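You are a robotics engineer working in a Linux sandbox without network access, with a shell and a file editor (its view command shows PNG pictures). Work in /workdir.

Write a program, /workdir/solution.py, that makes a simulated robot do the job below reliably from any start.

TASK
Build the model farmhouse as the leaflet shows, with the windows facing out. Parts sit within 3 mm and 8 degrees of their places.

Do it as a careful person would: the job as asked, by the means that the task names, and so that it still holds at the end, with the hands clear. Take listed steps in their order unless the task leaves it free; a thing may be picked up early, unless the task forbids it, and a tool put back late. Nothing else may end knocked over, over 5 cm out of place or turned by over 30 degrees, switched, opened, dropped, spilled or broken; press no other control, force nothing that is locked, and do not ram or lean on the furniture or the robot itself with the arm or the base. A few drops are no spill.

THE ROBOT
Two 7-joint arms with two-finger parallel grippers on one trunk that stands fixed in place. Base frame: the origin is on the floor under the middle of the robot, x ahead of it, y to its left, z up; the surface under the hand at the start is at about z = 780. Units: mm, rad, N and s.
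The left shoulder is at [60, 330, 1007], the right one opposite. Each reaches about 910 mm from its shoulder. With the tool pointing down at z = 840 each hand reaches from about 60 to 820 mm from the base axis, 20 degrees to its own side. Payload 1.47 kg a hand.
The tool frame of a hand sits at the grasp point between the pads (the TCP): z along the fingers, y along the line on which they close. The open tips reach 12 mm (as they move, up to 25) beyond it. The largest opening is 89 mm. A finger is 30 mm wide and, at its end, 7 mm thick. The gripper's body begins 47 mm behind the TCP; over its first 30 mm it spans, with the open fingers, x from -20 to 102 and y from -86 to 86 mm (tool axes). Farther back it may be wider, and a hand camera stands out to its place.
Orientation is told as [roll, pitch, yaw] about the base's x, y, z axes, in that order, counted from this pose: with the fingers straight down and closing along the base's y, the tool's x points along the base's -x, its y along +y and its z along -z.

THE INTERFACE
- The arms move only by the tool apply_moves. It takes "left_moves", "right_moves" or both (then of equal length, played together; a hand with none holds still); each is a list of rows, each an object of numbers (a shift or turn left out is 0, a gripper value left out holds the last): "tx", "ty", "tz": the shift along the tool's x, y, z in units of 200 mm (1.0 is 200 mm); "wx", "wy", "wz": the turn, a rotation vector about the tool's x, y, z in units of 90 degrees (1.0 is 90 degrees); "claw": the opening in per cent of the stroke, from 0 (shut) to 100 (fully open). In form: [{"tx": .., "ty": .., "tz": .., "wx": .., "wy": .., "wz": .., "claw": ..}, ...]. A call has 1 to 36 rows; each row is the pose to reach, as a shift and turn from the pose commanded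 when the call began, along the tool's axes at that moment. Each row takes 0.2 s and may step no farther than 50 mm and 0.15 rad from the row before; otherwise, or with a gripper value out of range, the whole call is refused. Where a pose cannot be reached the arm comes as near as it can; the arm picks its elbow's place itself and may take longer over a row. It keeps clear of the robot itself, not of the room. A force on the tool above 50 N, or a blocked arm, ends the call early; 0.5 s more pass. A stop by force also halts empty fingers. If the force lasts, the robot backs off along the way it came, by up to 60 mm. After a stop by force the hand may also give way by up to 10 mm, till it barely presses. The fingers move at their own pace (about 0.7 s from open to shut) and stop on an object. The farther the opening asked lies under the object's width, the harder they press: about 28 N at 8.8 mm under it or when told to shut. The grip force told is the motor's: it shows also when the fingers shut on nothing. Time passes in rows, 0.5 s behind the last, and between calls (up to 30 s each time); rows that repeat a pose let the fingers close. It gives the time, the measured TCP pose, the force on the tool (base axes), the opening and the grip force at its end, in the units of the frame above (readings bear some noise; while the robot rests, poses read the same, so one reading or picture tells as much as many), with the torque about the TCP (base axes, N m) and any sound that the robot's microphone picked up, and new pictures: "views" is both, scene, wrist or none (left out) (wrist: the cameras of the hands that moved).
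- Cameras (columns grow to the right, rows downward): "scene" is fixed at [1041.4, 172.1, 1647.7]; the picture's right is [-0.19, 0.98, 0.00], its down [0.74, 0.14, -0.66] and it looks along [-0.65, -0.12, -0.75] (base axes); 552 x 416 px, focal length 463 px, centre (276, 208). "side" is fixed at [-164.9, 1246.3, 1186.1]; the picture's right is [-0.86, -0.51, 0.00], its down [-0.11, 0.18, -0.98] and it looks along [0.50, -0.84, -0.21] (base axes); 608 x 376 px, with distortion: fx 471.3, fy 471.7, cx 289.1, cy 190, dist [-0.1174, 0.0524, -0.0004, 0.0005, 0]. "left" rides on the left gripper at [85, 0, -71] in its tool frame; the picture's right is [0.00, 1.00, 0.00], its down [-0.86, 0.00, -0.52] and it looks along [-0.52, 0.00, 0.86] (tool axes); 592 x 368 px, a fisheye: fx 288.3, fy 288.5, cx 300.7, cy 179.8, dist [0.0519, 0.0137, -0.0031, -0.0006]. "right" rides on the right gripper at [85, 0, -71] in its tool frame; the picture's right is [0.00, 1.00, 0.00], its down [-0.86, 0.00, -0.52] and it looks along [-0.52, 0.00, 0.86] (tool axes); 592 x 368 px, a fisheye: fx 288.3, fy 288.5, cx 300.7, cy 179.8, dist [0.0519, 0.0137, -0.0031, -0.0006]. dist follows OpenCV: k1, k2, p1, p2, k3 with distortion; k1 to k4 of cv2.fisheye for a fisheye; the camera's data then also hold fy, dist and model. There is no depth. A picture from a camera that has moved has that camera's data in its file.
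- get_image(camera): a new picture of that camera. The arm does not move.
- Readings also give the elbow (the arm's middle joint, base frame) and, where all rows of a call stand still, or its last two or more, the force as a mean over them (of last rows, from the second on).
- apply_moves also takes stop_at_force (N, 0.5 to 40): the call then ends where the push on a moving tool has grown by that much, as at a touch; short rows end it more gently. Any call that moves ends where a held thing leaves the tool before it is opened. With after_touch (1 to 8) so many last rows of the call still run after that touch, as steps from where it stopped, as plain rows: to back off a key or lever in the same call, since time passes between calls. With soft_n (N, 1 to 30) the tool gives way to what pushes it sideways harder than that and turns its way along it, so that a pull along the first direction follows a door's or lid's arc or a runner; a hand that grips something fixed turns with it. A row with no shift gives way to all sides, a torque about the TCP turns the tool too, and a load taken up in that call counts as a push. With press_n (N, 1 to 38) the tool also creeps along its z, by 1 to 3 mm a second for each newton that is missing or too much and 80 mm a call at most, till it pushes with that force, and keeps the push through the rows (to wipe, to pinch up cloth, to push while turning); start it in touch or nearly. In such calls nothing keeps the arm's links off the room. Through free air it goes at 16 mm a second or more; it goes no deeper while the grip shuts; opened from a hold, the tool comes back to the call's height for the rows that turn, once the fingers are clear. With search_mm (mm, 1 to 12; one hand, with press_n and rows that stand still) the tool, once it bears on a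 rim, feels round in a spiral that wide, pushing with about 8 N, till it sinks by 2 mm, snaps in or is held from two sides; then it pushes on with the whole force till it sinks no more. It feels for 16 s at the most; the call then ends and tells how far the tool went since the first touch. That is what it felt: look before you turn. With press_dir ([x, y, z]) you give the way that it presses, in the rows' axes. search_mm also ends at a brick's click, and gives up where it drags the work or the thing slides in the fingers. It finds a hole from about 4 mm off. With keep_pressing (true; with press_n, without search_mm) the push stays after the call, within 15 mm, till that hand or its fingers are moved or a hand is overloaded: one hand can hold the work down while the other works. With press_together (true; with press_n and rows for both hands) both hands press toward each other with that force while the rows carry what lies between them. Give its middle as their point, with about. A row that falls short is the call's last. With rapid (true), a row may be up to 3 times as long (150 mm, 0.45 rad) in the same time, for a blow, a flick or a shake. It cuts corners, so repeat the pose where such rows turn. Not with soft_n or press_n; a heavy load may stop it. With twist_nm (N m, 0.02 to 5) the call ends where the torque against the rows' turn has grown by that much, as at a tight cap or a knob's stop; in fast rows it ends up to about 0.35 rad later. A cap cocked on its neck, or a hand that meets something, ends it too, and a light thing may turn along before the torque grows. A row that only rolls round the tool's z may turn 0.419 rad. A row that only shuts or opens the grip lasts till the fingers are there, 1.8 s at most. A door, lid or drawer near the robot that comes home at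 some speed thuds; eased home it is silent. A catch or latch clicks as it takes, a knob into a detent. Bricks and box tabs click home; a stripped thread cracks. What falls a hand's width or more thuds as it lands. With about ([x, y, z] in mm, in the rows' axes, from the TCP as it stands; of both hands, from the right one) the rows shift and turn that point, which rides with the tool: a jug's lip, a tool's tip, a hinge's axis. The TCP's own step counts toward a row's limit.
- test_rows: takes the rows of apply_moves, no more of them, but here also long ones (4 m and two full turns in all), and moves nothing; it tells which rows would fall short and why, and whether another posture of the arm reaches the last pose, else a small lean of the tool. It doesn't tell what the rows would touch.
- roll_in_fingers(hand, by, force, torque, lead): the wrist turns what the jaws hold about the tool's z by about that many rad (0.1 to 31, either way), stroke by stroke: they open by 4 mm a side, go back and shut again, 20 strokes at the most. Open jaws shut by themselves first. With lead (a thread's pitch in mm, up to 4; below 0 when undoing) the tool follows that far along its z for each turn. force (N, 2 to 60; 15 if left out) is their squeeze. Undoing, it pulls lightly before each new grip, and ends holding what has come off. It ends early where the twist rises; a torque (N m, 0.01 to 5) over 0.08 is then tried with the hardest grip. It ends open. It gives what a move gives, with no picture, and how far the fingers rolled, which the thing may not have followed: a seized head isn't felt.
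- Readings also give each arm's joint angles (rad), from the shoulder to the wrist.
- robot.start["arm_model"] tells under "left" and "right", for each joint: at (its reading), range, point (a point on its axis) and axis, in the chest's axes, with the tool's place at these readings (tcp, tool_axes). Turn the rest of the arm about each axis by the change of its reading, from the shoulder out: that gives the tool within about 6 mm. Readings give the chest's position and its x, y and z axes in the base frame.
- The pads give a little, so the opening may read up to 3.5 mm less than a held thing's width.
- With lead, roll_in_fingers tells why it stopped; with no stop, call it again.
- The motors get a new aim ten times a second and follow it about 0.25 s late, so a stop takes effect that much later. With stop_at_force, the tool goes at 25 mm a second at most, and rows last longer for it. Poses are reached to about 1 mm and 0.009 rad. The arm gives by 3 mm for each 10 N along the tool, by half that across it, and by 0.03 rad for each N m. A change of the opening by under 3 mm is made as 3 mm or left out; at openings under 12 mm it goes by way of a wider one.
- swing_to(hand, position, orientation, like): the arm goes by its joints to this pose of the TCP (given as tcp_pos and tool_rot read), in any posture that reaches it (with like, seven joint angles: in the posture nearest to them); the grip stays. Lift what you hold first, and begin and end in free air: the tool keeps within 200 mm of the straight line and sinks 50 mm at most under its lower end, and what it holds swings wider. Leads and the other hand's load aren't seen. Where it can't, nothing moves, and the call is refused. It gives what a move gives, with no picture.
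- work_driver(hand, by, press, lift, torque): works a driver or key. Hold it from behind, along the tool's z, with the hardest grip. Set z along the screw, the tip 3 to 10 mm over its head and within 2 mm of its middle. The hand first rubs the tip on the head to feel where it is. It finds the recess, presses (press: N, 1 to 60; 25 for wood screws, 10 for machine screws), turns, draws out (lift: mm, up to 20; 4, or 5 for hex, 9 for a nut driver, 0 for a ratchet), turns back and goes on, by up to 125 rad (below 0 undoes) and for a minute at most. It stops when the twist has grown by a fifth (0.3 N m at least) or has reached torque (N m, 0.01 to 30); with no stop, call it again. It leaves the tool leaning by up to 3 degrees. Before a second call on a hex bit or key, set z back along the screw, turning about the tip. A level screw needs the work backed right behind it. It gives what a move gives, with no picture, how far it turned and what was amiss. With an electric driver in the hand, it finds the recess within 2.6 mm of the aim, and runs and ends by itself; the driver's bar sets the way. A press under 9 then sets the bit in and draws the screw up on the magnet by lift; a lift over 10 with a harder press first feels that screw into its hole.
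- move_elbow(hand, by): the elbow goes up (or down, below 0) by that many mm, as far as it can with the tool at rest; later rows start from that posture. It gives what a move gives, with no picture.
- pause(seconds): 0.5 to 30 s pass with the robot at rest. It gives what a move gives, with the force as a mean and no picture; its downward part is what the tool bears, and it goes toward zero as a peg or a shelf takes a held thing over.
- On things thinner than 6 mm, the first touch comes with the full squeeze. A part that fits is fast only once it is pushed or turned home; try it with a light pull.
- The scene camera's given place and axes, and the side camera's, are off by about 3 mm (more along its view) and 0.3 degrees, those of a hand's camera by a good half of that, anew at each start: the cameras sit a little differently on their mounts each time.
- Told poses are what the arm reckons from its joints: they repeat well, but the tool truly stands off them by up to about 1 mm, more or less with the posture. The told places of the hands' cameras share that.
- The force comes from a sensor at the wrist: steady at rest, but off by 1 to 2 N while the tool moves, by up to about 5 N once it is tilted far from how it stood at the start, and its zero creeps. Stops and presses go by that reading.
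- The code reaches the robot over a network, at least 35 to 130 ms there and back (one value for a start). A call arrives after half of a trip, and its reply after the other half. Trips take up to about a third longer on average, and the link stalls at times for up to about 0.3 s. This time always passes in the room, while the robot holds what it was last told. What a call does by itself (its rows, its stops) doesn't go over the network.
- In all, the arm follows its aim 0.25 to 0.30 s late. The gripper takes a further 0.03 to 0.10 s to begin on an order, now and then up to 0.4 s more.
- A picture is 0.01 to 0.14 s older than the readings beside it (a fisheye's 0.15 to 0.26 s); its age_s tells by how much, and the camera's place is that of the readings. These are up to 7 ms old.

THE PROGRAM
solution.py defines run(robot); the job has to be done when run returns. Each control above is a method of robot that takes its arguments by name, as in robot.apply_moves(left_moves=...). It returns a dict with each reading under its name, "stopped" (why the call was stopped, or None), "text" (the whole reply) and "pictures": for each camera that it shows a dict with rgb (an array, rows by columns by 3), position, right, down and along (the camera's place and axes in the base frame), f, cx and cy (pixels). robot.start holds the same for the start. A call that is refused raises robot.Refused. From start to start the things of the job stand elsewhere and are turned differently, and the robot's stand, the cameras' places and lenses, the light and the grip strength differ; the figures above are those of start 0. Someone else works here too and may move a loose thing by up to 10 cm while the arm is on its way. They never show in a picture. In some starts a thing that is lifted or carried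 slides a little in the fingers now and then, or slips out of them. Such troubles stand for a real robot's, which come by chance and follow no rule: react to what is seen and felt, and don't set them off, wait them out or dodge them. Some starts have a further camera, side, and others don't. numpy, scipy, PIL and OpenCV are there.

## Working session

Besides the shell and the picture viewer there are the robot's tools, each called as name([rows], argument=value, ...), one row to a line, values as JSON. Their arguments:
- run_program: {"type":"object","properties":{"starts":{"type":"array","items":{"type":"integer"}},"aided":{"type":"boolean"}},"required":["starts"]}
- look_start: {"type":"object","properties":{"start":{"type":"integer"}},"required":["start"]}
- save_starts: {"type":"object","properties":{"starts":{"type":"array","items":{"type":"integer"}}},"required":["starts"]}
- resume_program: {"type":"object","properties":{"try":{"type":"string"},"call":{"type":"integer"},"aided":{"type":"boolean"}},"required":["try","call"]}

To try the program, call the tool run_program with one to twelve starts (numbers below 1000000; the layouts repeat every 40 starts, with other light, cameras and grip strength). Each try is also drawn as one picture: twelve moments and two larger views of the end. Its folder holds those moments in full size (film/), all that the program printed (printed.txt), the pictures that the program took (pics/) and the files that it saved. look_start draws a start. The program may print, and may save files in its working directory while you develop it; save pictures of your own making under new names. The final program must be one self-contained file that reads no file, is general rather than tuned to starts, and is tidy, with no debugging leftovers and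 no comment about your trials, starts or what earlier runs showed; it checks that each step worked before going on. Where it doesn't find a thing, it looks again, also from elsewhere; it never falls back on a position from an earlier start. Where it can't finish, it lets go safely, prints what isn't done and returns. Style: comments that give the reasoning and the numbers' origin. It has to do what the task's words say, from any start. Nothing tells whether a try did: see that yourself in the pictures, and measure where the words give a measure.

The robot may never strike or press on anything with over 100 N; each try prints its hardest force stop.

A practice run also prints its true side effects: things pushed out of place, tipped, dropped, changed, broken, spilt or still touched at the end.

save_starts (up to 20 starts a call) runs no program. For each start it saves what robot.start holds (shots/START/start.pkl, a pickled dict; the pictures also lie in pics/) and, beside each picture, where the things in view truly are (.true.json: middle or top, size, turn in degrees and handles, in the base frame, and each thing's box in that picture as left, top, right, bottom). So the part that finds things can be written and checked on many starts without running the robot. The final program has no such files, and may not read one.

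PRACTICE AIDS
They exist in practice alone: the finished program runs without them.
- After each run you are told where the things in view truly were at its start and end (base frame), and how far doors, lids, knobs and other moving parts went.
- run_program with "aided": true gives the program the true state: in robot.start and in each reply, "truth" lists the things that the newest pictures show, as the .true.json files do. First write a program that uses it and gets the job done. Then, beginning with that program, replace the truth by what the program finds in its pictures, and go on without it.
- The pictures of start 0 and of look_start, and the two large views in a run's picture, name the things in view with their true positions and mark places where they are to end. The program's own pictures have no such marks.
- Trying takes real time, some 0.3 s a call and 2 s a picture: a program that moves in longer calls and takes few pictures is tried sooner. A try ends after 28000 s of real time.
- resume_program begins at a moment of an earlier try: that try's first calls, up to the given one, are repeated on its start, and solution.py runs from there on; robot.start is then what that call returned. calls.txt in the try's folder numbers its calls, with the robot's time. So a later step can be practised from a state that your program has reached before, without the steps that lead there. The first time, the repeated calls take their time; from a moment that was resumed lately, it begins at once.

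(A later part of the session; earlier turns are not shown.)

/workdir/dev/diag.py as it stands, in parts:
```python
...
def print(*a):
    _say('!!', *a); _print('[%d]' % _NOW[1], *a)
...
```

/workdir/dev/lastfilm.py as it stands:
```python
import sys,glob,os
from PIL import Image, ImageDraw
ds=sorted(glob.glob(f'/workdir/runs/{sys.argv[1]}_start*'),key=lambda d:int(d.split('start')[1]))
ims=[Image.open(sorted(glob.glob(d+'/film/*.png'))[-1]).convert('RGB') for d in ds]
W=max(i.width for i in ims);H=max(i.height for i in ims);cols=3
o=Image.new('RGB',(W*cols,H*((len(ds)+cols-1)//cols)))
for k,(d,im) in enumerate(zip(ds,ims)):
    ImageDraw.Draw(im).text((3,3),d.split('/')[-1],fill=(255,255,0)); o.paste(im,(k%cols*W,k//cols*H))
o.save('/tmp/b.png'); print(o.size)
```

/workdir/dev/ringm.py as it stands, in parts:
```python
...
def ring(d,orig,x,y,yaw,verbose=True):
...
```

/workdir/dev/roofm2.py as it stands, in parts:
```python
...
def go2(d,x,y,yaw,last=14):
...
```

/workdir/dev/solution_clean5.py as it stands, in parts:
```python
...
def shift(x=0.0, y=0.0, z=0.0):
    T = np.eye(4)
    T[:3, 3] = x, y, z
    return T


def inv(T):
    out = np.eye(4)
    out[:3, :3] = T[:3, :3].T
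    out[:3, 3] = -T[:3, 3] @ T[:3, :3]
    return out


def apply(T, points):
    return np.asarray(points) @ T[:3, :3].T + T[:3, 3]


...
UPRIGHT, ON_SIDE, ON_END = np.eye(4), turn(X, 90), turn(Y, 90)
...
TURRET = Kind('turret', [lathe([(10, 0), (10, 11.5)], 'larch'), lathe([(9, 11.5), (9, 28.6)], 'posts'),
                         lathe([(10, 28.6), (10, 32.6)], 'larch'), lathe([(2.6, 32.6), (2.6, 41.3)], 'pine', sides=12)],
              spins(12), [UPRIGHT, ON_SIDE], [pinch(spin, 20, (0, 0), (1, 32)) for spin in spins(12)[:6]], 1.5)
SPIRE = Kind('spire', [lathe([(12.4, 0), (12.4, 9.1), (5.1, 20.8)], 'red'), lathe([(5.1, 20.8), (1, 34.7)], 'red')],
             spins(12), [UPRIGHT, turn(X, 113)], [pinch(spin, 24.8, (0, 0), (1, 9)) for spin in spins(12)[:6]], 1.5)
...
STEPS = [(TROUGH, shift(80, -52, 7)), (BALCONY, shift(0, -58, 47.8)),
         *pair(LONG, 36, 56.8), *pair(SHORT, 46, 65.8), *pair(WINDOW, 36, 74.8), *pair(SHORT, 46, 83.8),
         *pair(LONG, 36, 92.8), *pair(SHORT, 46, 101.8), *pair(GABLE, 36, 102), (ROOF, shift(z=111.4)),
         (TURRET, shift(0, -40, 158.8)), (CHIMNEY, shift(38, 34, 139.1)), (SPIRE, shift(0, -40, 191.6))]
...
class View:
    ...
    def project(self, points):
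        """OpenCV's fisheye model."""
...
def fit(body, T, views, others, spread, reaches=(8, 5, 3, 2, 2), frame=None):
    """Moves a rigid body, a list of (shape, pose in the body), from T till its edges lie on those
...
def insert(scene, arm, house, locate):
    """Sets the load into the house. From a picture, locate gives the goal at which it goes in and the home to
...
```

```bash
cd /workdir && cp dev/solution_clean5.py solution.py && cat > /tmp/r.py <<'EOF'
import sys; sys.path.insert(0,'/workdir/dev')
from ringm import *
good,cur,H=ring('runs/050_start7016','shots/7016',501,50,-90,verbose=False)
place=dict(STEPS)
# spread over disjoint halves of the views
for sub in (good[::2],good[1::2]):
    T=fit([(SPIRE.shape,UPRIGHT)],H@place[SPIRE],sub,[(TURRET.shape,cur[TURRET])],np.array([4,4,3,3,3,4]),(7,5,3,2,2,2))
    m=shift(*SPIRE.shape.middle); print('half',np.round((inv(H@place[SPIRE]@m)@T@m)[:3,3],1))
ims=[]
for v in good[::2][:10]:
    u,w=v.project(apply(cur[TURRET],[0,0,30])).round().astype(int)
    im=cv2.copyMakeBorder(v.rgb,80,80,80,80,cv2.BORDER_CONSTANT)[w+10:w+150,u+25:u+135]
    ims.append(cv2.resize(im,(330,420),interpolation=cv2.INTER_CUBIC))
while len(ims)%5: ims.append(np.zeros_like(ims[0]))
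Image.fromarray(np.vstack([np.hstack(ims[i:i+5]) for i in range(0,len(ims),5)])).save('/tmp/a.png')
EOF
timeout 500 python /tmp/r.py
```

```text
runs/050_start7016 21 views
   roof     [-0.3 -1.4 -0.2 -0.2  0.   0.1] |1.4|
   turret   [-0.2 -1.7  1.5  0.9 -0.3 -1.7] |2.2|
   chimney  [-0.  -0.8 -0.1 -0.   0.6 -0.1] |0.8|
   spire    [ 0.5 -0.8  0.9 -0.3  0.2  2.1] |1.3|
half [ 0.5 -0.9  0.9]
half [ 1.  -1.   1.2]
```

View /tmp/a.png

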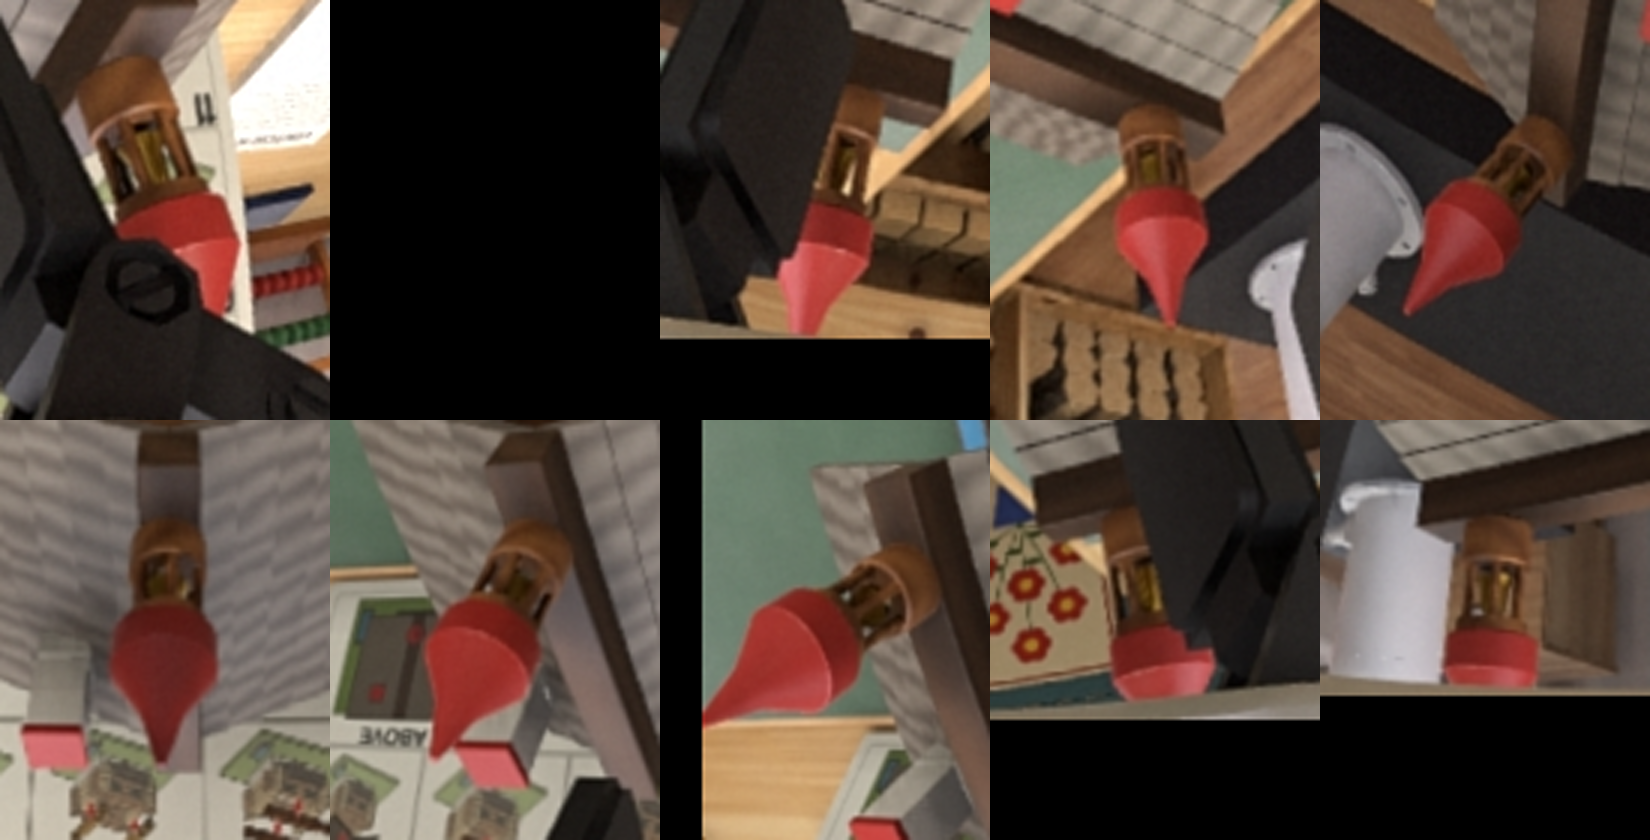

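```bash
cd /workdir && cmp solution.py dev/solution_clean5.py && echo "clean in place" && sed -n 316,432p solution.py
```

```text
clean in place
CHIMNEY = Kind('chimney', [box(8.9, 8.9, (0, 29), 'white'), box(9.7, 9.7, (29, 32.4), 'red')],
               spins(4), [UPRIGHT, ON_SIDE, turn(X, 180)], [pinch(spin, 19.4, (-9, 9), (14, 32)) for spin in spins(4)[:2]], 1.5)
TURRET = Kind('turret', [lathe([(10, 0), (10, 11.5)], 'larch'), lathe([(9, 11.5), (9, 28.6)], 'posts'),
                         lathe([(10, 28.6), (10, 32.6)], 'larch'), lathe([(2.6, 32.6), (2.6, 41.3)], 'pine', sides=12)],
              spins(12), [UPRIGHT, ON_SIDE], [pinch(spin, 20, (0, 0), (1, 32)) for spin in spins(12)[:6]], 1.5)
SPIRE = Kind('spire', [lathe([(12.4, 0), (12.4, 9.1), (5.1, 20.8)], 'red'), lathe([(5.1, 20.8), (1, 34.7)], 'red')],
             spins(12), [UPRIGHT, turn(X, 113)], [pinch(spin, 24.8, (0, 0), (1, 9)) for spin in spins(12)[:6]], 1.5)
# The ridge runs along y, with the turret's pin toward -y. The block below drops between the gables.
ROOF = Kind('roof', [*(prism([(0, 30.6), (0, 35.8), (s * 77.9, 1.7), (s * 75.5, -2.9)], 65.8, 'slate') for s in BOTH),
                     box(7.7, 65.6, (32, 47.2), 'dark'), lathe([(2.6, 47.2), (2.6, 57.2)], 'pine', 0, -40, 12),
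                     prism([(29, 21), (47, 13), (47, 27.5), (29, 27.5)], (25, 43), 'white'),
                     box((34.2, 41.8), (30.2, 37.8), (27.5, 37.4), 'pine'), box(10, 28, (16, 27), 'pine')],
            spins(1), [UPRIGHT], [pinch(turn(Z, 90), 16, (-30, 30), (36, 47))], 3.0)
# The origin is at the foot of the walls' middle. The balcony's ledge is toward -y, the trough's pit toward +x.
BASE = Kind('base', [*(box(x, (-87.9, 59.5), (0, 11.5), 'lawn') for x in ((-97.7, 69.8), (90.2, 97.7))),
                     *(box((69.8, 90.2), y, (0, z), 'lawn') for y, z in (((-87.9, -76.2), 11.5), ((-76.2, -27.8), 7), ((-27.8, 59.5), 11.5))),
                     box(52.6, 42.8, (11.5, 47.3), 'white'),
                     *(piece for s in BOTH for piece in posed(shift(s * 46, 0, 47.7) @ turn(Z, 90), beam(108, 'pine'))),
                     box(33.8, (-69.8, -42.8), (42.9, 47.5), 'dark'),
                     *(lathe([(2, 47.5), (2, 55.5)], 'pine', s * 20, -57, 12) for s in BOTH)], spins(1), spacing=3.0)
# Two parts have the same outline whichever way up they lie. What tells is where the flowers and the water
# are: these patches, each with the red over green (see PAINTS) of the part's body and its own.
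MARKS = {BALCONY: (Shape([box(31, (-11.3, -11.29), (17.5, 20), 'red')], 1.0), 0.4, 0.75),
         TROUGH: (Shape([box(4, 17, (18.2, 18.21), 'water')], 1.0), 0.22, -0.18)}
LOGS, COURSE = (SHORT, LONG, WINDOW, GABLE), 9


def pair(kind, offset, z):
    """Two parts opposite each other, each with its -y side facing out."""
    return [(kind, turn(Z, yaw) @ shift(0, -offset, z)) for yaw in ((90, 270) if kind is SHORT else (0, 180))]


# The leaflet's steps in their order: each part and its place on the base. Each course of beams is
# 9 mm higher than the last.
STEPS = [(TROUGH, shift(80, -52, 7)), (BALCONY, shift(0, -58, 47.8)),
         *pair(LONG, 36, 56.8), *pair(SHORT, 46, 65.8), *pair(WINDOW, 36, 74.8), *pair(SHORT, 46, 83.8),
         *pair(LONG, 36, 92.8), *pair(SHORT, 46, 101.8), *pair(GABLE, 36, 102), (ROOF, shift(z=111.4)),
         (TURRET, shift(0, -40, 158.8)), (CHIMNEY, shift(38, 34, 139.1)), (SPIRE, shift(0, -40, 191.6))]
# The last three go on the pins of these parts.
BEARERS = {TURRET: ROOF, CHIMNEY: ROOF, SPIRE: TURRET}

# The board that the kit lies on (origin amid its top) and the leaflet's sheet (origin amid its foot).
BOARD = Shape([box(134.5, 459.5, (TABLE_Z - MAT_Z, 0), 'pine')], 8.0)
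MAT = Shape([box(128.5, 453.5, (-0.3, 0), 'mat')], 8.0)
LEAFLET = Shape([box((0, 2), 214, (0, 299), 'white')], 8.0)
LEAFLET_PLACE = shift(154, -36, TABLE_Z + 2 - MAT_Z) @ turn(Y, 23)


# ----------------------------------------------------------------------------------------------
# The hand, in tool axes, measured in pictures that one hand took of the other.
# ----------------------------------------------------------------------------------------------
FULL_GAP = 88.7
CAMERA = shift(85, 0, -71) @ turn(Y, -31.15) @ turn(Z, 90)
DOWN = turn(Y, 180)


def tip_of(gap):
    """How far the tips reach beyond the TCP: the fingers swing on links of 55 mm."""
    return np.sqrt(55 ** 2 - (gap / 2 - 8.9) ** 2) - 30.04


def fingers(gap):
    """Each has a pad, a plate behind it and a rib behind that, all with rounded corners."""
    tip, pieces = tip_of(gap), []
    for half, back, front, radius, layer in ((14.7, 39.3, 1.1, 2.8, (0.15, 1.7)), (16.2, 40.8, 0.15, 4, (1.7, 6.9)),
                                             (7.9, 45, 9.6, 3.2, (6.9, 14))):
        side = [(half, radius - back), (half - radius, -back), (half, -front - radius),
                (half - 0.29 * radius, -front - 0.29 * radius), (half - radius, -front)]
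        outline = [(s * x, tip + z) for s in BOTH for x, z in side]
        pieces += [prism(outline, s * (gap / 2 + np.array(layer)), 'finger') for s in BOTH]
    return pieces


def linkage(gap):
    h, t = gap / 2, tip_of(gap)
    outline = [(h, t - 40), (h + 5, t - 34), (h + 17, t - 34), (h + 50, t - 66), (h + 44, t - 86), (12, -70), (12, -60)]
    return [(np.array([(x, s * y, z) for x in (-15, 15) for y, z in outline]), 'link') for s in BOTH]


BODY = [box((-24, 33), 53, (-100, -44), 'body'), box(38, 56, (-185, -100), 'body'), box((-58, -35), 25, (-120, -80), 'body'),
        prism([(38, -128), (38, -105), (76, -65), (100, -65), (110, -85), (100, -100)], 14, 'body'),
        lathe([(50, -300), (50, -185)], 'body', sides=10)]


@functools.cache
def hand(gap):
    """The hand at a whole number of mm of opening."""
    return Solid(fingers(gap) + linkage(gap) + BODY)


@functools.cache
def hand_as_part(gap):
    """For the other hand to keep clear of; 3 mm wider, since either arm may truly stand 1 mm off."""
    return Kind('hand', [(corners + 3 * np.sign(corners) * X, paint) for corners, paint in hand(gap).pieces], spins(1), spacing=4.0)


@functools.cache
def hand_in_view(gap):
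    """The part of it that its own camera sees."""
    return Solid(fingers(gap) + linkage(gap) + BODY[:1])


# ----------------------------------------------------------------------------------------------
# Pictures, and fitting a shape's edges to them.
# ----------------------------------------------------------------------------------------------
class View:
    """One picture of a hand camera that stood at pose. blockers are the (solid, pose) pairs of
    the hand and its load, which may stand in the picture. cast is the camera's colour cast;
    all its pictures share that array, so that a better estimate also serves those already taken."""

    def __init__(self, picture, pose, blockers=(), cast=(0, 0, 0)):
        self.pose, self.blockers, self.cast = pose, list(blockers), np.asarray(cast, np.float32)
        self.focal = np.array([picture['f'], picture['fy']])
        self.centre = np.array([picture['cx'], picture['cy']])
        self.dist = np.array(picture['dist'])
        self.rgb = np.asarray(picture['rgb'])
        self.size = np.array(self.rgb.shape[1::-1])
```

run_program(starts=[7018,7020,7021,7024,7025,7029,7033,7034])

```text
start 7018: the program ran to its end; ended at 973 s after 507 calls; force stops 0; side effects: none; picture: runs/051_start7018/film.png
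truly, at the start (base frame, mm): farmhouse base middle [375.0, -95.0, 817.0], turned -155.0 degrees; model balcony middle [379.0, -539.0, 800.0], turned 137.0 degrees; model water trough middle [399.0, -260.0, 798.0], turned 71.0 degrees; long beam middle [312.0, 335.0, 798.0], turned 0.0 degrees; long beam middle [286.0, 373.0, 789.0], turned -175.0 degrees; short beam middle [312.0, 171.0, 798.0], turned 0.0 degrees; short beam middle [312.0, 130.0, 798.0], turned 0.0 degrees; window beam middle [421.0, 285.0, 798.0], turned -90.0 degrees; window beam middle [421.0, 120.0, 798.0], turned -90.0 degrees; short beam middle [312.0, 89.0, 798.0], turned 0.0 degrees; short beam middle [312.0, 48.0, 798.0], turned 0.0 degrees; long beam middle [307.0, 273.0, 798.0], turned -163.0 degrees; long beam middle [312.0, 212.0, 798.0], turned 0.0 degrees; short beam middle [464.0, 276.0, 798.0], turned 83.0 degrees; short beam middle [470.0, 120.0, 798.0], turned -90.0 degrees; model gable middle [310.0, -435.0, 809.0], turned 179.0 degrees
truly, at the end (base frame, mm): farmhouse base middle [375.0, -95.0, 817.0], turned -155.0 degrees; model balcony middle [356.0, -56.0, 848.0], turned -154.0 degrees; model water trough middle [286.0, -94.0, 805.0], turned 25.0 degrees; long beam middle [366.0, -75.0, 881.0], turned 24.0 degrees; long beam middle [396.0, -141.0, 881.0], turned 25.0 degrees; short beam middle [423.0, -89.0, 873.0], turned -66.0 degrees; short beam middle [340.0, -127.0, 890.0], turned -65.0 degrees; window beam middle [396.0, -141.0, 864.0], turned 25.0 degrees; window beam middle [366.0, -74.0, 864.0], turned -155.0 degrees; short beam middle [423.0, -89.0, 890.0], turned -65.0 degrees; short beam middle [339.0, -127.0, 873.0], turned -65.0 degrees; long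 beam middle [366.0, -75.0, 846.0], turned -155.0 degrees; long beam middle [396.0, -140.0, 846.0], turned 25.0 degrees; short beam middle [423.0, -88.0, 855.0], turned 115.0 degrees; short beam middle [339.0, -127.0, 855.0], turned -65.0 degrees; model gable middle [396.0, -141.0, 911.0], turned -156.0 degrees

start 7020: the program ran to its end; ended at 1177 s after 681 calls; force stops 0; side effects: none; picture: runs/051_start7020/film.png
truly, at the start (base frame, mm): farmhouse base middle [393.0, -148.0, 817.0], turned -90.0 degrees; model balcony middle [303.0, -324.0, 800.0], turned 73.0 degrees; model water trough middle [279.0, -184.0, 798.0], turned -98.0 degrees; long beam middle [301.0, 286.0, 798.0], turned 0.0 degrees; long beam middle [301.0, 245.0, 798.0], turned 0.0 degrees; short beam middle [402.0, 295.0, 798.0], turned 105.0 degrees; short beam middle [304.0, 101.0, 798.0], turned 155.0 degrees; window beam middle [442.0, 192.0, 798.0], turned 7.0 degrees; window beam middle [412.0, 72.0, 798.0], turned -90.0 degrees; short beam middle [273.0, 24.0, 798.0], turned 6.0 degrees; short beam middle [283.0, -93.0, 798.0], turned 100.0 degrees; long beam middle [301.0, 204.0, 798.0], turned 0.0 degrees; long beam middle [302.0, 163.0, 798.0], turned 0.0 degrees; short beam middle [502.0, 266.0, 798.0], turned -26.0 degrees; short beam middle [460.0, 72.0, 798.0], turned -90.0 degrees; model gable middle [297.0, -469.0, 809.0], turned -110.0 degrees
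truly, at the end (base frame, mm): farmhouse base middle [393.0, -148.0, 817.0], turned -90.0 degrees; model balcony middle [348.0, -148.0, 848.0], turned -89.0 degrees; model water trough middle [355.0, -228.0, 805.0], turned -90.0 degrees; long beam middle [371.0, -149.0, 846.0], turned -90.0 degrees; long beam middle [443.0, -148.0, 846.0], turned -90.0 degrees; short beam middle [407.0, -194.0, 890.0], turned -179.0 degrees; short beam middle [408.0, -194.0, 873.0], turned 0.0 degrees; window beam middle [444.0, -148.0, 864.0], turned 90.0 degrees; window beam middle [370.0, -148.0, 864.0], turned -90.0 degrees; short beam middle [407.0, -102.0, 855.0], turned 0.0 degrees; short beam middle [406.0, -102.0, 873.0], turned -180.0 degrees; long beam middle [370.0, -149.0, 881.0], turned -89.0 degrees; long beam middle [442.0, -148.0, 881.0], turned -89.0 degrees; short beam middle [405.0, -102.0, 890.0], turned 1.0 degrees; short beam middle [407.0, -195.0, 855.0], turned -180.0 degrees; model gable middle [443.0, -148.0, 911.0], turned -89.0 degrees
the left arm was stopped on its way (it fell short)

start 7021: the program ran to its end; ended at 1114 s after 530 calls; force stops 0; side effects: none; picture: runs/051_start7021/film.png
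truly, at the start (base frame, mm): farmhouse base middle [551.0, -100.0, 817.0], turned -90.0 degrees; model balcony middle [420.0, -90.0, 800.0], turned 27.0 degrees; model water trough middle [464.0, -254.0, 798.0], turned -13.0 degrees; long beam middle [655.0, 201.0, 798.0], turned 39.0 degrees; long beam middle [392.0, 367.0, 797.0], turned 93.0 degrees; short beam middle [462.0, 171.0, 798.0], turned 0.0 degrees; short beam middle [462.0, 130.0, 798.0], turned 0.0 degrees; window beam middle [571.0, 285.0, 798.0], turned -90.0 degrees; window beam middle [571.0, 120.0, 798.0], turned -90.0 degrees; short beam middle [462.0, 89.0, 798.0], turned 0.0 degrees; short beam middle [415.0, -11.0, 798.0], turned -138.0 degrees; long beam middle [462.0, 253.0, 798.0], turned 0.0 degrees; long beam middle [462.0, 212.0, 798.0], turned 0.0 degrees; short beam middle [650.0, 312.0, 798.0], turned 68.0 degrees; short beam middle [651.0, 122.0, 798.0], turned 11.0 degrees; model gable middle [415.0, -475.0, 809.0], turned -90.0 degrees
truly, at the end (base frame, mm): farmhouse base middle [551.0, -100.0, 817.0], turned -90.0 degrees; model balcony middle [507.0, -100.0, 848.0], turned -88.0 degrees; model water trough middle [513.0, -180.0, 805.0], turned -90.0 degrees; long beam middle [529.0, -100.0, 846.0], turned 90.0 degrees; long beam middle [602.0, -99.0, 881.0], turned -90.0 degrees; short beam middle [565.0, -146.0, 873.0], turned 0.0 degrees; short beam middle [566.0, -54.0, 855.0], turned -1.0 degrees; window beam middle [602.0, -100.0, 864.0], turned 90.0 degrees; window beam middle [528.0, -99.0, 864.0], turned -90.0 degrees; short beam middle [565.0, -54.0, 873.0], turned 0.0 degrees; short beam middle [566.0, -146.0, 890.0], turned -180.0 degrees; long beam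 middle [530.0, -100.0, 881.0], turned -90.0 degrees; long beam middle [601.0, -100.0, 846.0], turned 90.0 degrees; short beam middle [566.0, -54.0, 890.0], turned 0.0 degrees; short beam middle [565.0, -146.0, 855.0], turned -1.0 degrees; model gable middle [530.0, -100.0, 911.0], turned -90.0 degrees

start 7024: the program ran to its end; ended at 1193 s after 586 calls; force stops 0; side effects: none; picture: runs/051_start7024/film.png
truly, at the start (base frame, mm): farmhouse base middle [401.0, 0.0, 817.0], turned -90.0 degrees; model balcony middle [280.0, -236.0, 800.0], turned -97.0 degrees; model water trough middle [415.0, -249.0, 798.0], turned -22.0 degrees; long beam middle [509.0, 448.0, 797.0], turned -155.0 degrees; long beam middle [312.0, 394.0, 798.0], turned 0.0 degrees; short beam middle [312.0, 271.0, 798.0], turned 0.0 degrees; short beam middle [312.0, 230.0, 798.0], turned 0.0 degrees; window beam middle [368.0, 436.0, 798.0], turned 178.0 degrees; window beam middle [421.0, 220.0, 798.0], turned -90.0 degrees; short beam middle [312.0, 189.0, 798.0], turned 0.0 degrees; short beam middle [280.0, 115.0, 798.0], turned -75.0 degrees; long beam middle [312.0, 353.0, 798.0], turned 0.0 degrees; long beam middle [312.0, 312.0, 798.0], turned 0.0 degrees; short beam middle [524.0, 311.0, 787.0], turned -88.0 degrees; short beam middle [470.0, 220.0, 798.0], turned -90.0 degrees; model gable middle [265.0, -375.0, 809.0], turned -90.0 degrees
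truly, at the end (base frame, mm): farmhouse base middle [401.0, 0.0, 817.0], turned -90.0 degrees; model balcony middle [357.0, 0.0, 848.0], turned -90.0 degrees; model water trough middle [364.0, -80.0, 805.0], turned -91.0 degrees; long beam middle [379.0, -1.0, 881.0], turned -90.0 degrees; long beam middle [451.0, -1.0, 881.0], turned -90.0 degrees; short beam middle [415.0, 46.0, 873.0], turned 0.0 degrees; short beam middle [415.0, 47.0, 855.0], turned 0.0 degrees; window beam middle [452.0, 0.0, 864.0], turned 90.0 degrees; window beam middle [378.0, 0.0, 864.0], turned -90.0 degrees; short beam middle [415.0, -45.0, 855.0], turned 0.0 degrees; short beam middle [415.0, -47.0, 890.0], turned -180.0 degrees; long beam middle [452.0, 0.0, 846.0], turned -90.0 degrees; long beam middle [379.0, 0.0, 846.0], turned -90.0 degrees; short beam middle [415.0, 45.0, 890.0], turned -180.0 degrees; short beam middle [415.0, -46.0, 873.0], turned 180.0 degrees; model gable middle [379.0, -1.0, 911.0], turned -90.0 degrees
the balcony is no longer where it was

start 7025: the program ran to its end; ended at 1006 s after 511 calls; force stops 0; side effects: none; picture: runs/051_start7025/film.png
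truly, at the start (base frame, mm): farmhouse base middle [501.0, 50.0, 817.0], turned -90.0 degrees; model balcony middle [368.0, 84.0, 800.0], turned -4.0 degrees; model water trough middle [392.0, -190.0, 798.0], turned 134.0 degrees; long beam middle [419.0, 528.0, 787.0], turned 7.0 degrees; long beam middle [412.0, 444.0, 798.0], turned 0.0 degrees; short beam middle [420.0, 307.0, 798.0], turned -180.0 degrees; short beam middle [412.0, 280.0, 798.0], turned 0.0 degrees; window beam middle [532.0, 482.0, 798.0], turned 96.0 degrees; window beam middle [521.0, 270.0, 798.0], turned -90.0 degrees; short beam middle [412.0, 239.0, 798.0], turned 0.0 degrees; short beam middle [412.0, 198.0, 798.0], turned 0.0 degrees; long beam middle [412.0, 403.0, 798.0], turned 0.0 degrees; long beam middle [412.0, 362.0, 798.0], turned 0.0 degrees; short beam middle [601.0, 479.0, 798.0], turned 60.0 degrees; short beam middle [570.0, 270.0, 798.0], turned -90.0 degrees; model gable middle [445.0, -408.0, 809.0], turned 85.0 degrees
truly, at the end (base frame, mm): farmhouse base middle [501.0, 50.0, 817.0], turned -90.0 degrees; model balcony middle [456.0, 51.0, 848.0], turned -90.0 degrees; model water trough middle [464.0, -30.0, 805.0], turned 90.0 degrees; long beam middle [551.0, 50.0, 881.0], turned 90.0 degrees; long beam middle [479.0, 51.0, 846.0], turned -90.0 degrees; short beam middle [514.0, 4.0, 890.0], turned -179.0 degrees; short beam middle [514.0, 96.0, 890.0], turned 0.0 degrees; window beam middle [552.0, 50.0, 864.0], turned 90.0 degrees; window beam middle [478.0, 50.0, 864.0], turned -90.0 degrees; short beam middle [515.0, 96.0, 873.0], turned 0.0 degrees; short beam middle [515.0, 97.0, 855.0], turned 0.0 degrees; long beam middle [551.0, 50.0, 846.0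], turned -90.0 degrees; long beam middle [479.0, 50.0, 881.0], turned -90.0 degrees; short beam middle [515.0, 5.0, 855.0], turned 0.0 degrees; short beam middle [515.0, 4.0, 873.0], turned 180.0 degrees; model gable middle [550.0, 51.0, 911.0], turned 90.0 degrees

start 7029: the program ran to its end; ended at 977 s after 479 calls; force stops 0; side effects: none; picture: runs/051_start7029/film.png
truly, at the start (base frame, mm): farmhouse base middle [517.0, 31.0, 817.0], turned -87.0 degrees; model balcony middle [348.0, -163.0, 800.0], turned -105.0 degrees; model water trough middle [420.0, -123.0, 798.0], turned -15.0 degrees; long beam middle [412.0, 485.0, 798.0], turned 0.0 degrees; long beam middle [412.0, 444.0, 798.0], turned 0.0 degrees; short beam middle [399.0, 303.0, 798.0], turned -26.0 degrees; short beam middle [405.0, 18.0, 798.0], turned 95.0 degrees; window beam middle [521.0, 435.0, 798.0], turned -90.0 degrees; window beam middle [526.0, 231.0, 798.0], turned -85.0 degrees; short beam middle [412.0, 239.0, 798.0], turned 0.0 degrees; short beam middle [412.0, 198.0, 798.0], turned 0.0 degrees; long beam middle [412.0, 403.0, 798.0], turned 0.0 degrees; long beam middle [412.0, 362.0, 798.0], turned 0.0 degrees; short beam middle [593.0, 487.0, 798.0], turned 149.0 degrees; short beam middle [570.0, 270.0, 798.0], turned -90.0 degrees; model gable middle [356.0, -342.0, 809.0], turned -74.0 degrees
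truly, at the end (base frame, mm): farmhouse base middle [517.0, 31.0, 817.0], turned -87.0 degrees; model balcony middle [473.0, 28.0, 848.0], turned -88.0 degrees; model water trough middle [484.0, -51.0, 805.0], turned -87.0 degrees; long beam middle [495.0, 30.0, 846.0], turned -87.0 degrees; long beam middle [567.0, 34.0, 846.0], turned -87.0 degrees; short beam middle [529.0, 78.0, 873.0], turned 3.0 degrees; short beam middle [529.0, 78.0, 890.0], turned -177.0 degrees; window beam middle [568.0, 34.0, 864.0], turned 93.0 degrees; window beam middle [495.0, 30.0, 864.0], turned -87.0 degrees; short beam middle [534.0, -13.0, 873.0], turned 3.0 degrees; short beam middle [534.0, -14.0, 855.0], turned 3.0 degrees; long beam middle [495.0, 31.0, 881.0], turned -87.0 degrees; long beam middle [567.0, 35.0, 881.0], turned -87.0 degrees; short beam middle [534.0, -13.0, 890.0], turned 3.0 degrees; short beam middle [529.0, 77.0, 855.0], turned -177.0 degrees; model gable middle [495.0, 30.0, 911.0], turned -87.0 degrees

start 7033: the program ran to its end; ended at 1213 s after 568 calls; force stops 0; side effects: none; picture: runs/051_start7033/film.png
truly, at the start (base frame, mm): farmhouse base middle [401.0, -100.0, 817.0], turned -90.0 degrees; model balcony middle [260.0, -130.0, 800.0], turned -71.0 degrees; model water trough middle [275.0, -40.0, 798.0], turned -47.0 degrees; long beam middle [281.0, 353.0, 798.0], turned 155.0 degrees; long beam middle [312.0, 294.0, 798.0], turned 0.0 degrees; short beam middle [312.0, 171.0, 798.0], turned 0.0 degrees; short beam middle [312.0, 130.0, 798.0], turned 0.0 degrees; window beam middle [421.0, 285.0, 798.0], turned -90.0 degrees; window beam middle [421.0, 120.0, 798.0], turned -90.0 degrees; short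 beam middle [494.0, 251.0, 798.0], turned 33.0 degrees; short beam middle [286.0, 42.0, 798.0], turned 176.0 degrees; long beam middle [312.0, 253.0, 798.0], turned 0.0 degrees; long beam middle [389.0, 144.0, 798.0], turned -88.0 degrees; short beam middle [499.0, 354.0, 798.0], turned 80.0 degrees; short beam middle [470.0, 120.0, 798.0], turned -90.0 degrees; model gable middle [265.0, -475.0, 809.0], turned -90.0 degrees
truly, at the end (base frame, mm): farmhouse base middle [401.0, -100.0, 817.0], turned -90.0 degrees; model balcony middle [357.0, -100.0, 848.0], turned -90.0 degrees; model water trough middle [362.0, -179.0, 805.0], turned -90.0 degrees; long beam middle [451.0, -100.0, 881.0], turned 90.0 degrees; long beam middle [452.0, -99.0, 846.0], turned -90.0 degrees; short beam middle [415.0, -54.0, 873.0], turned 0.0 degrees; short beam middle [414.0, -146.0, 890.0], turned 1.0 degrees; window beam middle [378.0, -100.0, 864.0], turned -90.0 degrees; window beam middle [452.0, -100.0, 864.0], turned 90.0 degrees; short beam middle [415.0, -146.0, 873.0], turned 0.0 degrees; short beam middle [414.0, -54.0, 890.0], turned -180.0 degrees; long beam middle [380.0, -100.0, 846.0], turned -90.0 degrees; long beam middle [379.0, -100.0, 881.0], turned -90.0 degrees; short beam middle [416.0, -54.0, 855.0], turned 0.0 degrees; short beam middle [415.0, -146.0, 855.0], turned -180.0 degrees; model gable middle [451.0, -100.0, 911.0], turned -90.0 degrees
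the fingers have no room to set the balcony in as they hold it
the short beam is no longer where it was

start 7034: the program ran to its end; ended at 1164 s after 569 calls; force stops 0; side effects: none; picture: runs/051_start7034/film.png
truly, at the start (base frame, mm): farmhouse base middle [401.0, -150.0, 817.0], turned -90.0 degrees; model balcony middle [326.0, -317.0, 800.0], turned 27.0 degrees; model water trough middle [255.0, -228.0, 798.0], turned -172.0 degrees; long beam middle [308.0, 330.0, 787.0], turned 4.0 degrees; long beam middle [312.0, 244.0, 798.0], turned 0.0 degrees; short beam middle [312.0, 121.0, 798.0], turned 0.0 degrees; short beam middle [257.0, -102.0, 798.0], turned -96.0 degrees; window beam middle [421.0, 235.0, 798.0], turned -90.0 degrees; window beam middle [421.0, 70.0, 798.0], turned -90.0 degrees; short beam middle [312.0, 39.0, 798.0], turned 0.0 degrees; short beam middle [312.0, -2.0, 798.0], turned 0.0 degrees; long beam middle [312.0, 203.0, 798.0], turned 0.0 degrees; long beam middle [312.0, 162.0, 798.0], turned 0.0 degrees; short beam middle [526.0, 264.0, 787.0], turned -80.0 degrees; short beam middle [498.0, 116.0, 798.0], turned -139.0 degrees; model gable middle [265.0, -525.0, 809.0], turned -90.0 degrees
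truly, at the end (base frame, mm): farmhouse base middle [401.0, -150.0, 817.0], turned -90.0 degrees; model balcony middle [356.0, -150.0, 848.0], turned -90.0 degrees; model water trough middle [363.0, -230.0, 805.0], turned -90.0 degrees; long beam middle [452.0, -150.0, 881.0], turned 91.0 degrees; long beam middle [379.0, -150.0, 846.0], turned -90.0 degrees; short beam middle [415.0, -196.0, 873.0], turned 0.0 degrees; short beam middle [415.0, -196.0, 890.0], turned 0.0 degrees; window beam middle [452.0, -150.0, 864.0], turned 90.0 degrees; window beam middle [378.0, -150.0, 864.0], turned -90.0 degrees; short beam middle [415.0, -104.0, 855.0], turned 0.0 degrees; short beam middle [415.0, -196.0, 855.0], turned 0.0 degrees; long beam middle [451.0, -150.0, 846.0], turned -90.0 degrees; long beam middle [379.0, -150.0, 881.0], turned -90.0 degrees; short beam middle [415.0, -104.0, 890.0], turned 0.0 degrees; short beam middle [415.0, -104.0, 873.0], turned -180.0 degrees; model gable middle [451.0, -149.0, 911.0], turned -90.0 degrees
```

```bash
cd /workdir && python dev/lastfilm.py 051 && cat > /tmp/m.py <<'EOF'
import sys; sys.path.insert(0,'/workdir/dev')
from roofm2 import *
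for a in [(7018,375,-95,-155),(7020,393,-148,-90),(7021,551,-100,-90),(7024,401,0,-90),(7025,501,50,-90),(7029,517,31,-87),(7033,401,-100,-90),(7034,401,-150,-90)]:
    go2('runs/051_start%d'%a[0],*a[1:])
EOF
timeout 560 python /tmp/m.py; cmp solution.py dev/solution_clean5.py && cmp solution.py runs/051_start7034/solution.py && echo "final == tested"; python dev/lint.py; grep -nE "open\(|pickle|truth|import os|/workdir|TODO" solution.py; grep -niE "#.*\b(start [0-9]|run [0-9]|trial|earlier run)" solution.py
```

```text
(1920, 1200)
051_start7018 roof [0.1 0.4 0.1 0.2] n9 |0.4|  turret rel 0.5 tot 1.0 ang 0 n9  chimney rel 0.4 tot 0.2 ang 1 n8  spire rel 1.3 tot 1.3 ang 0 n1
051_start7020 roof [ 0.2 -1.1 -0.3  0.2] n10 |1.2|  turret rel 0.9 tot 1.5 ang 1 n10  chimney rel 0.4 tot 1.0 ang 1 n7  spire rel 1.5 tot 0.7 ang 2 n1
051_start7021 roof [ 0.4 -0.1 -0.1 -0.1] n9 |0.4|  turret rel 0.9 tot 0.8 ang 0 n7  chimney rel 1.4 tot 1.9 ang 3 n4  spire rel 0.7 tot 1.0 ang 1 n1
051_start7024 roof [ 0.4  0.2 -0.1  0.4] n12 |0.5|  turret rel 0.8 tot 0.5 ang 0 n8  chimney rel 0.6 tot 0.5 ang 1 n9  spire rel 1.2 tot 0.7 ang 1 n1
051_start7025 roof [-0.7 -1.1 -0.1  0.4] n11 |1.4|  turret rel 0.6 tot 0.6 ang 1 n5  chimney rel 0.5 tot 1.2 ang 1 n5  spire rel 0.5 tot 1.3 ang 1 n1
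051_start7029 roof [-0.2  0.  -0.1 -0.2] n8 |0.3|  turret rel 1.1 tot 1.4 ang 1 n11  chimney rel 0.3 tot 0.4 ang 0 n8  spire rel 0.9 tot 0.9 ang 1 n1
051_start7033 roof [ 0.1  0.1 -0.3  0.6] n10 |0.3|  turret rel 0.9 tot 1.3 ang 0 n9  chimney rel 0.4 tot 0.4 ang 1 n6  spire rel 0.4 tot 0.8 ang 1 n1
051_start7034 roof [-0.4 -0.8 -0.6  0.2] n8 |1.1|  turret rel 0.3 tot 1.4 ang 0 n8  chimney rel 0.5 tot 1.5 ang 1 n8  spire rel 0.8 tot 0.3 ang 1 n1
final == tested
longest line 153 | triple blanks 0
2102 print(trouble)
2115 print(trouble)
2129 print(f'Not done: {failure}. Still to be set in: {", ".join(kind.name for kind in builder.wanted)}.')
```

View /tmp/b.png

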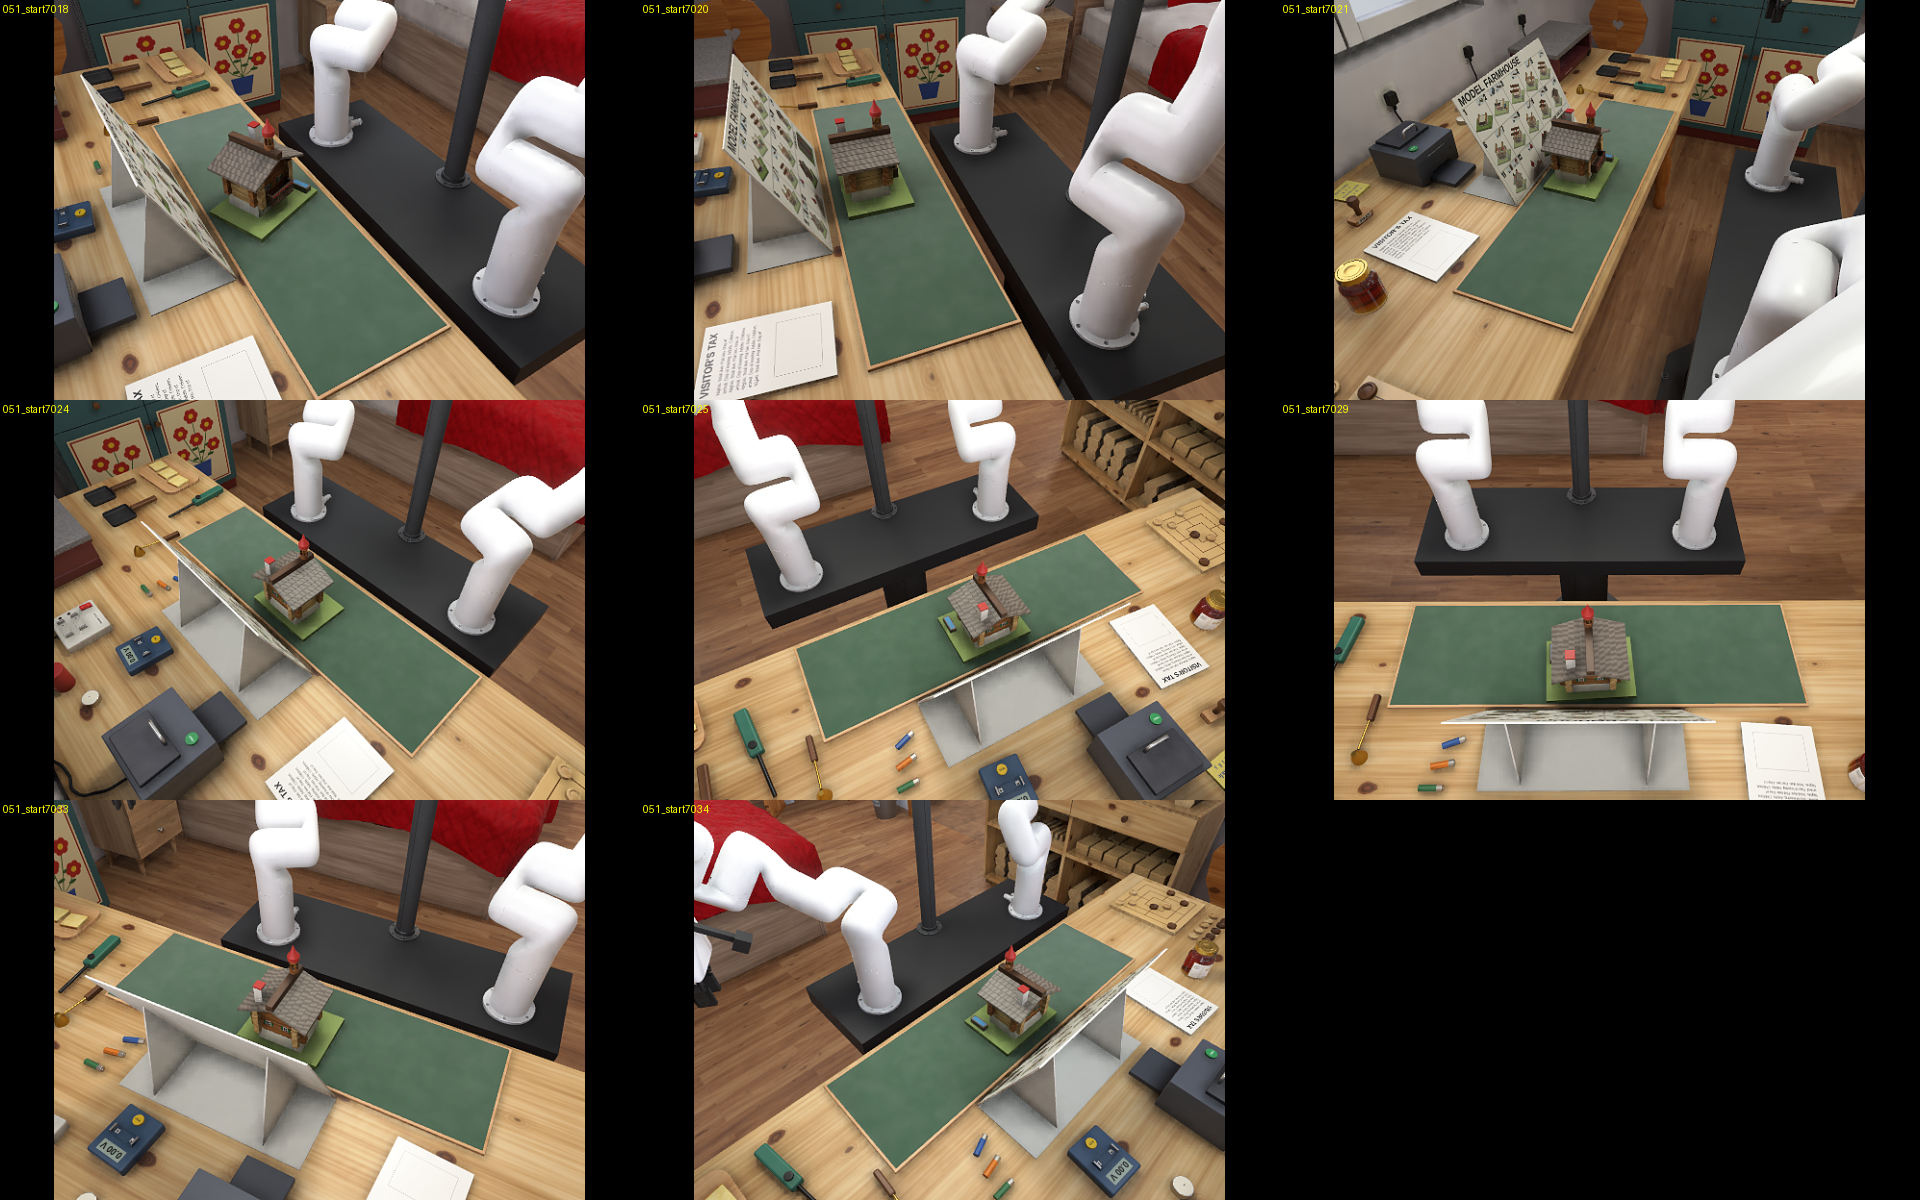

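```bash
cd /workdir && for d in runs/047_* runs/051_*; do echo "$d: $(cut -c1-110 $d/printed.txt | tr '\n' '|')"; done
```

```text
runs/047_start7001: 
runs/047_start7002: 
runs/047_start7003: the fingers missed the window beam|the house is no longer where it was|
runs/047_start7007: the trough is no longer where it was|
runs/047_start7008: 
runs/047_start7010: 
runs/047_start7013: the window beam is no longer where it was|the left arm was stopped (stopped in row 4 (left hand): the held thing left the tool; the commanded pose is no|
runs/047_start7016: the left arm was stopped on its way (stopped in row 5 (left hand): the held thing left the tool; the commanded|
runs/051_start7018: 
runs/051_start7020: the left arm was stopped on its way (it fell short)|
runs/051_start7021: 
runs/051_start7024: the balcony is no longer where it was|
runs/051_start7025: 
runs/051_start7029: 
runs/051_start7033: the fingers have no room to set the balcony in as they hold it|the short beam is no longer where it was|
runs/051_start7034: 
```

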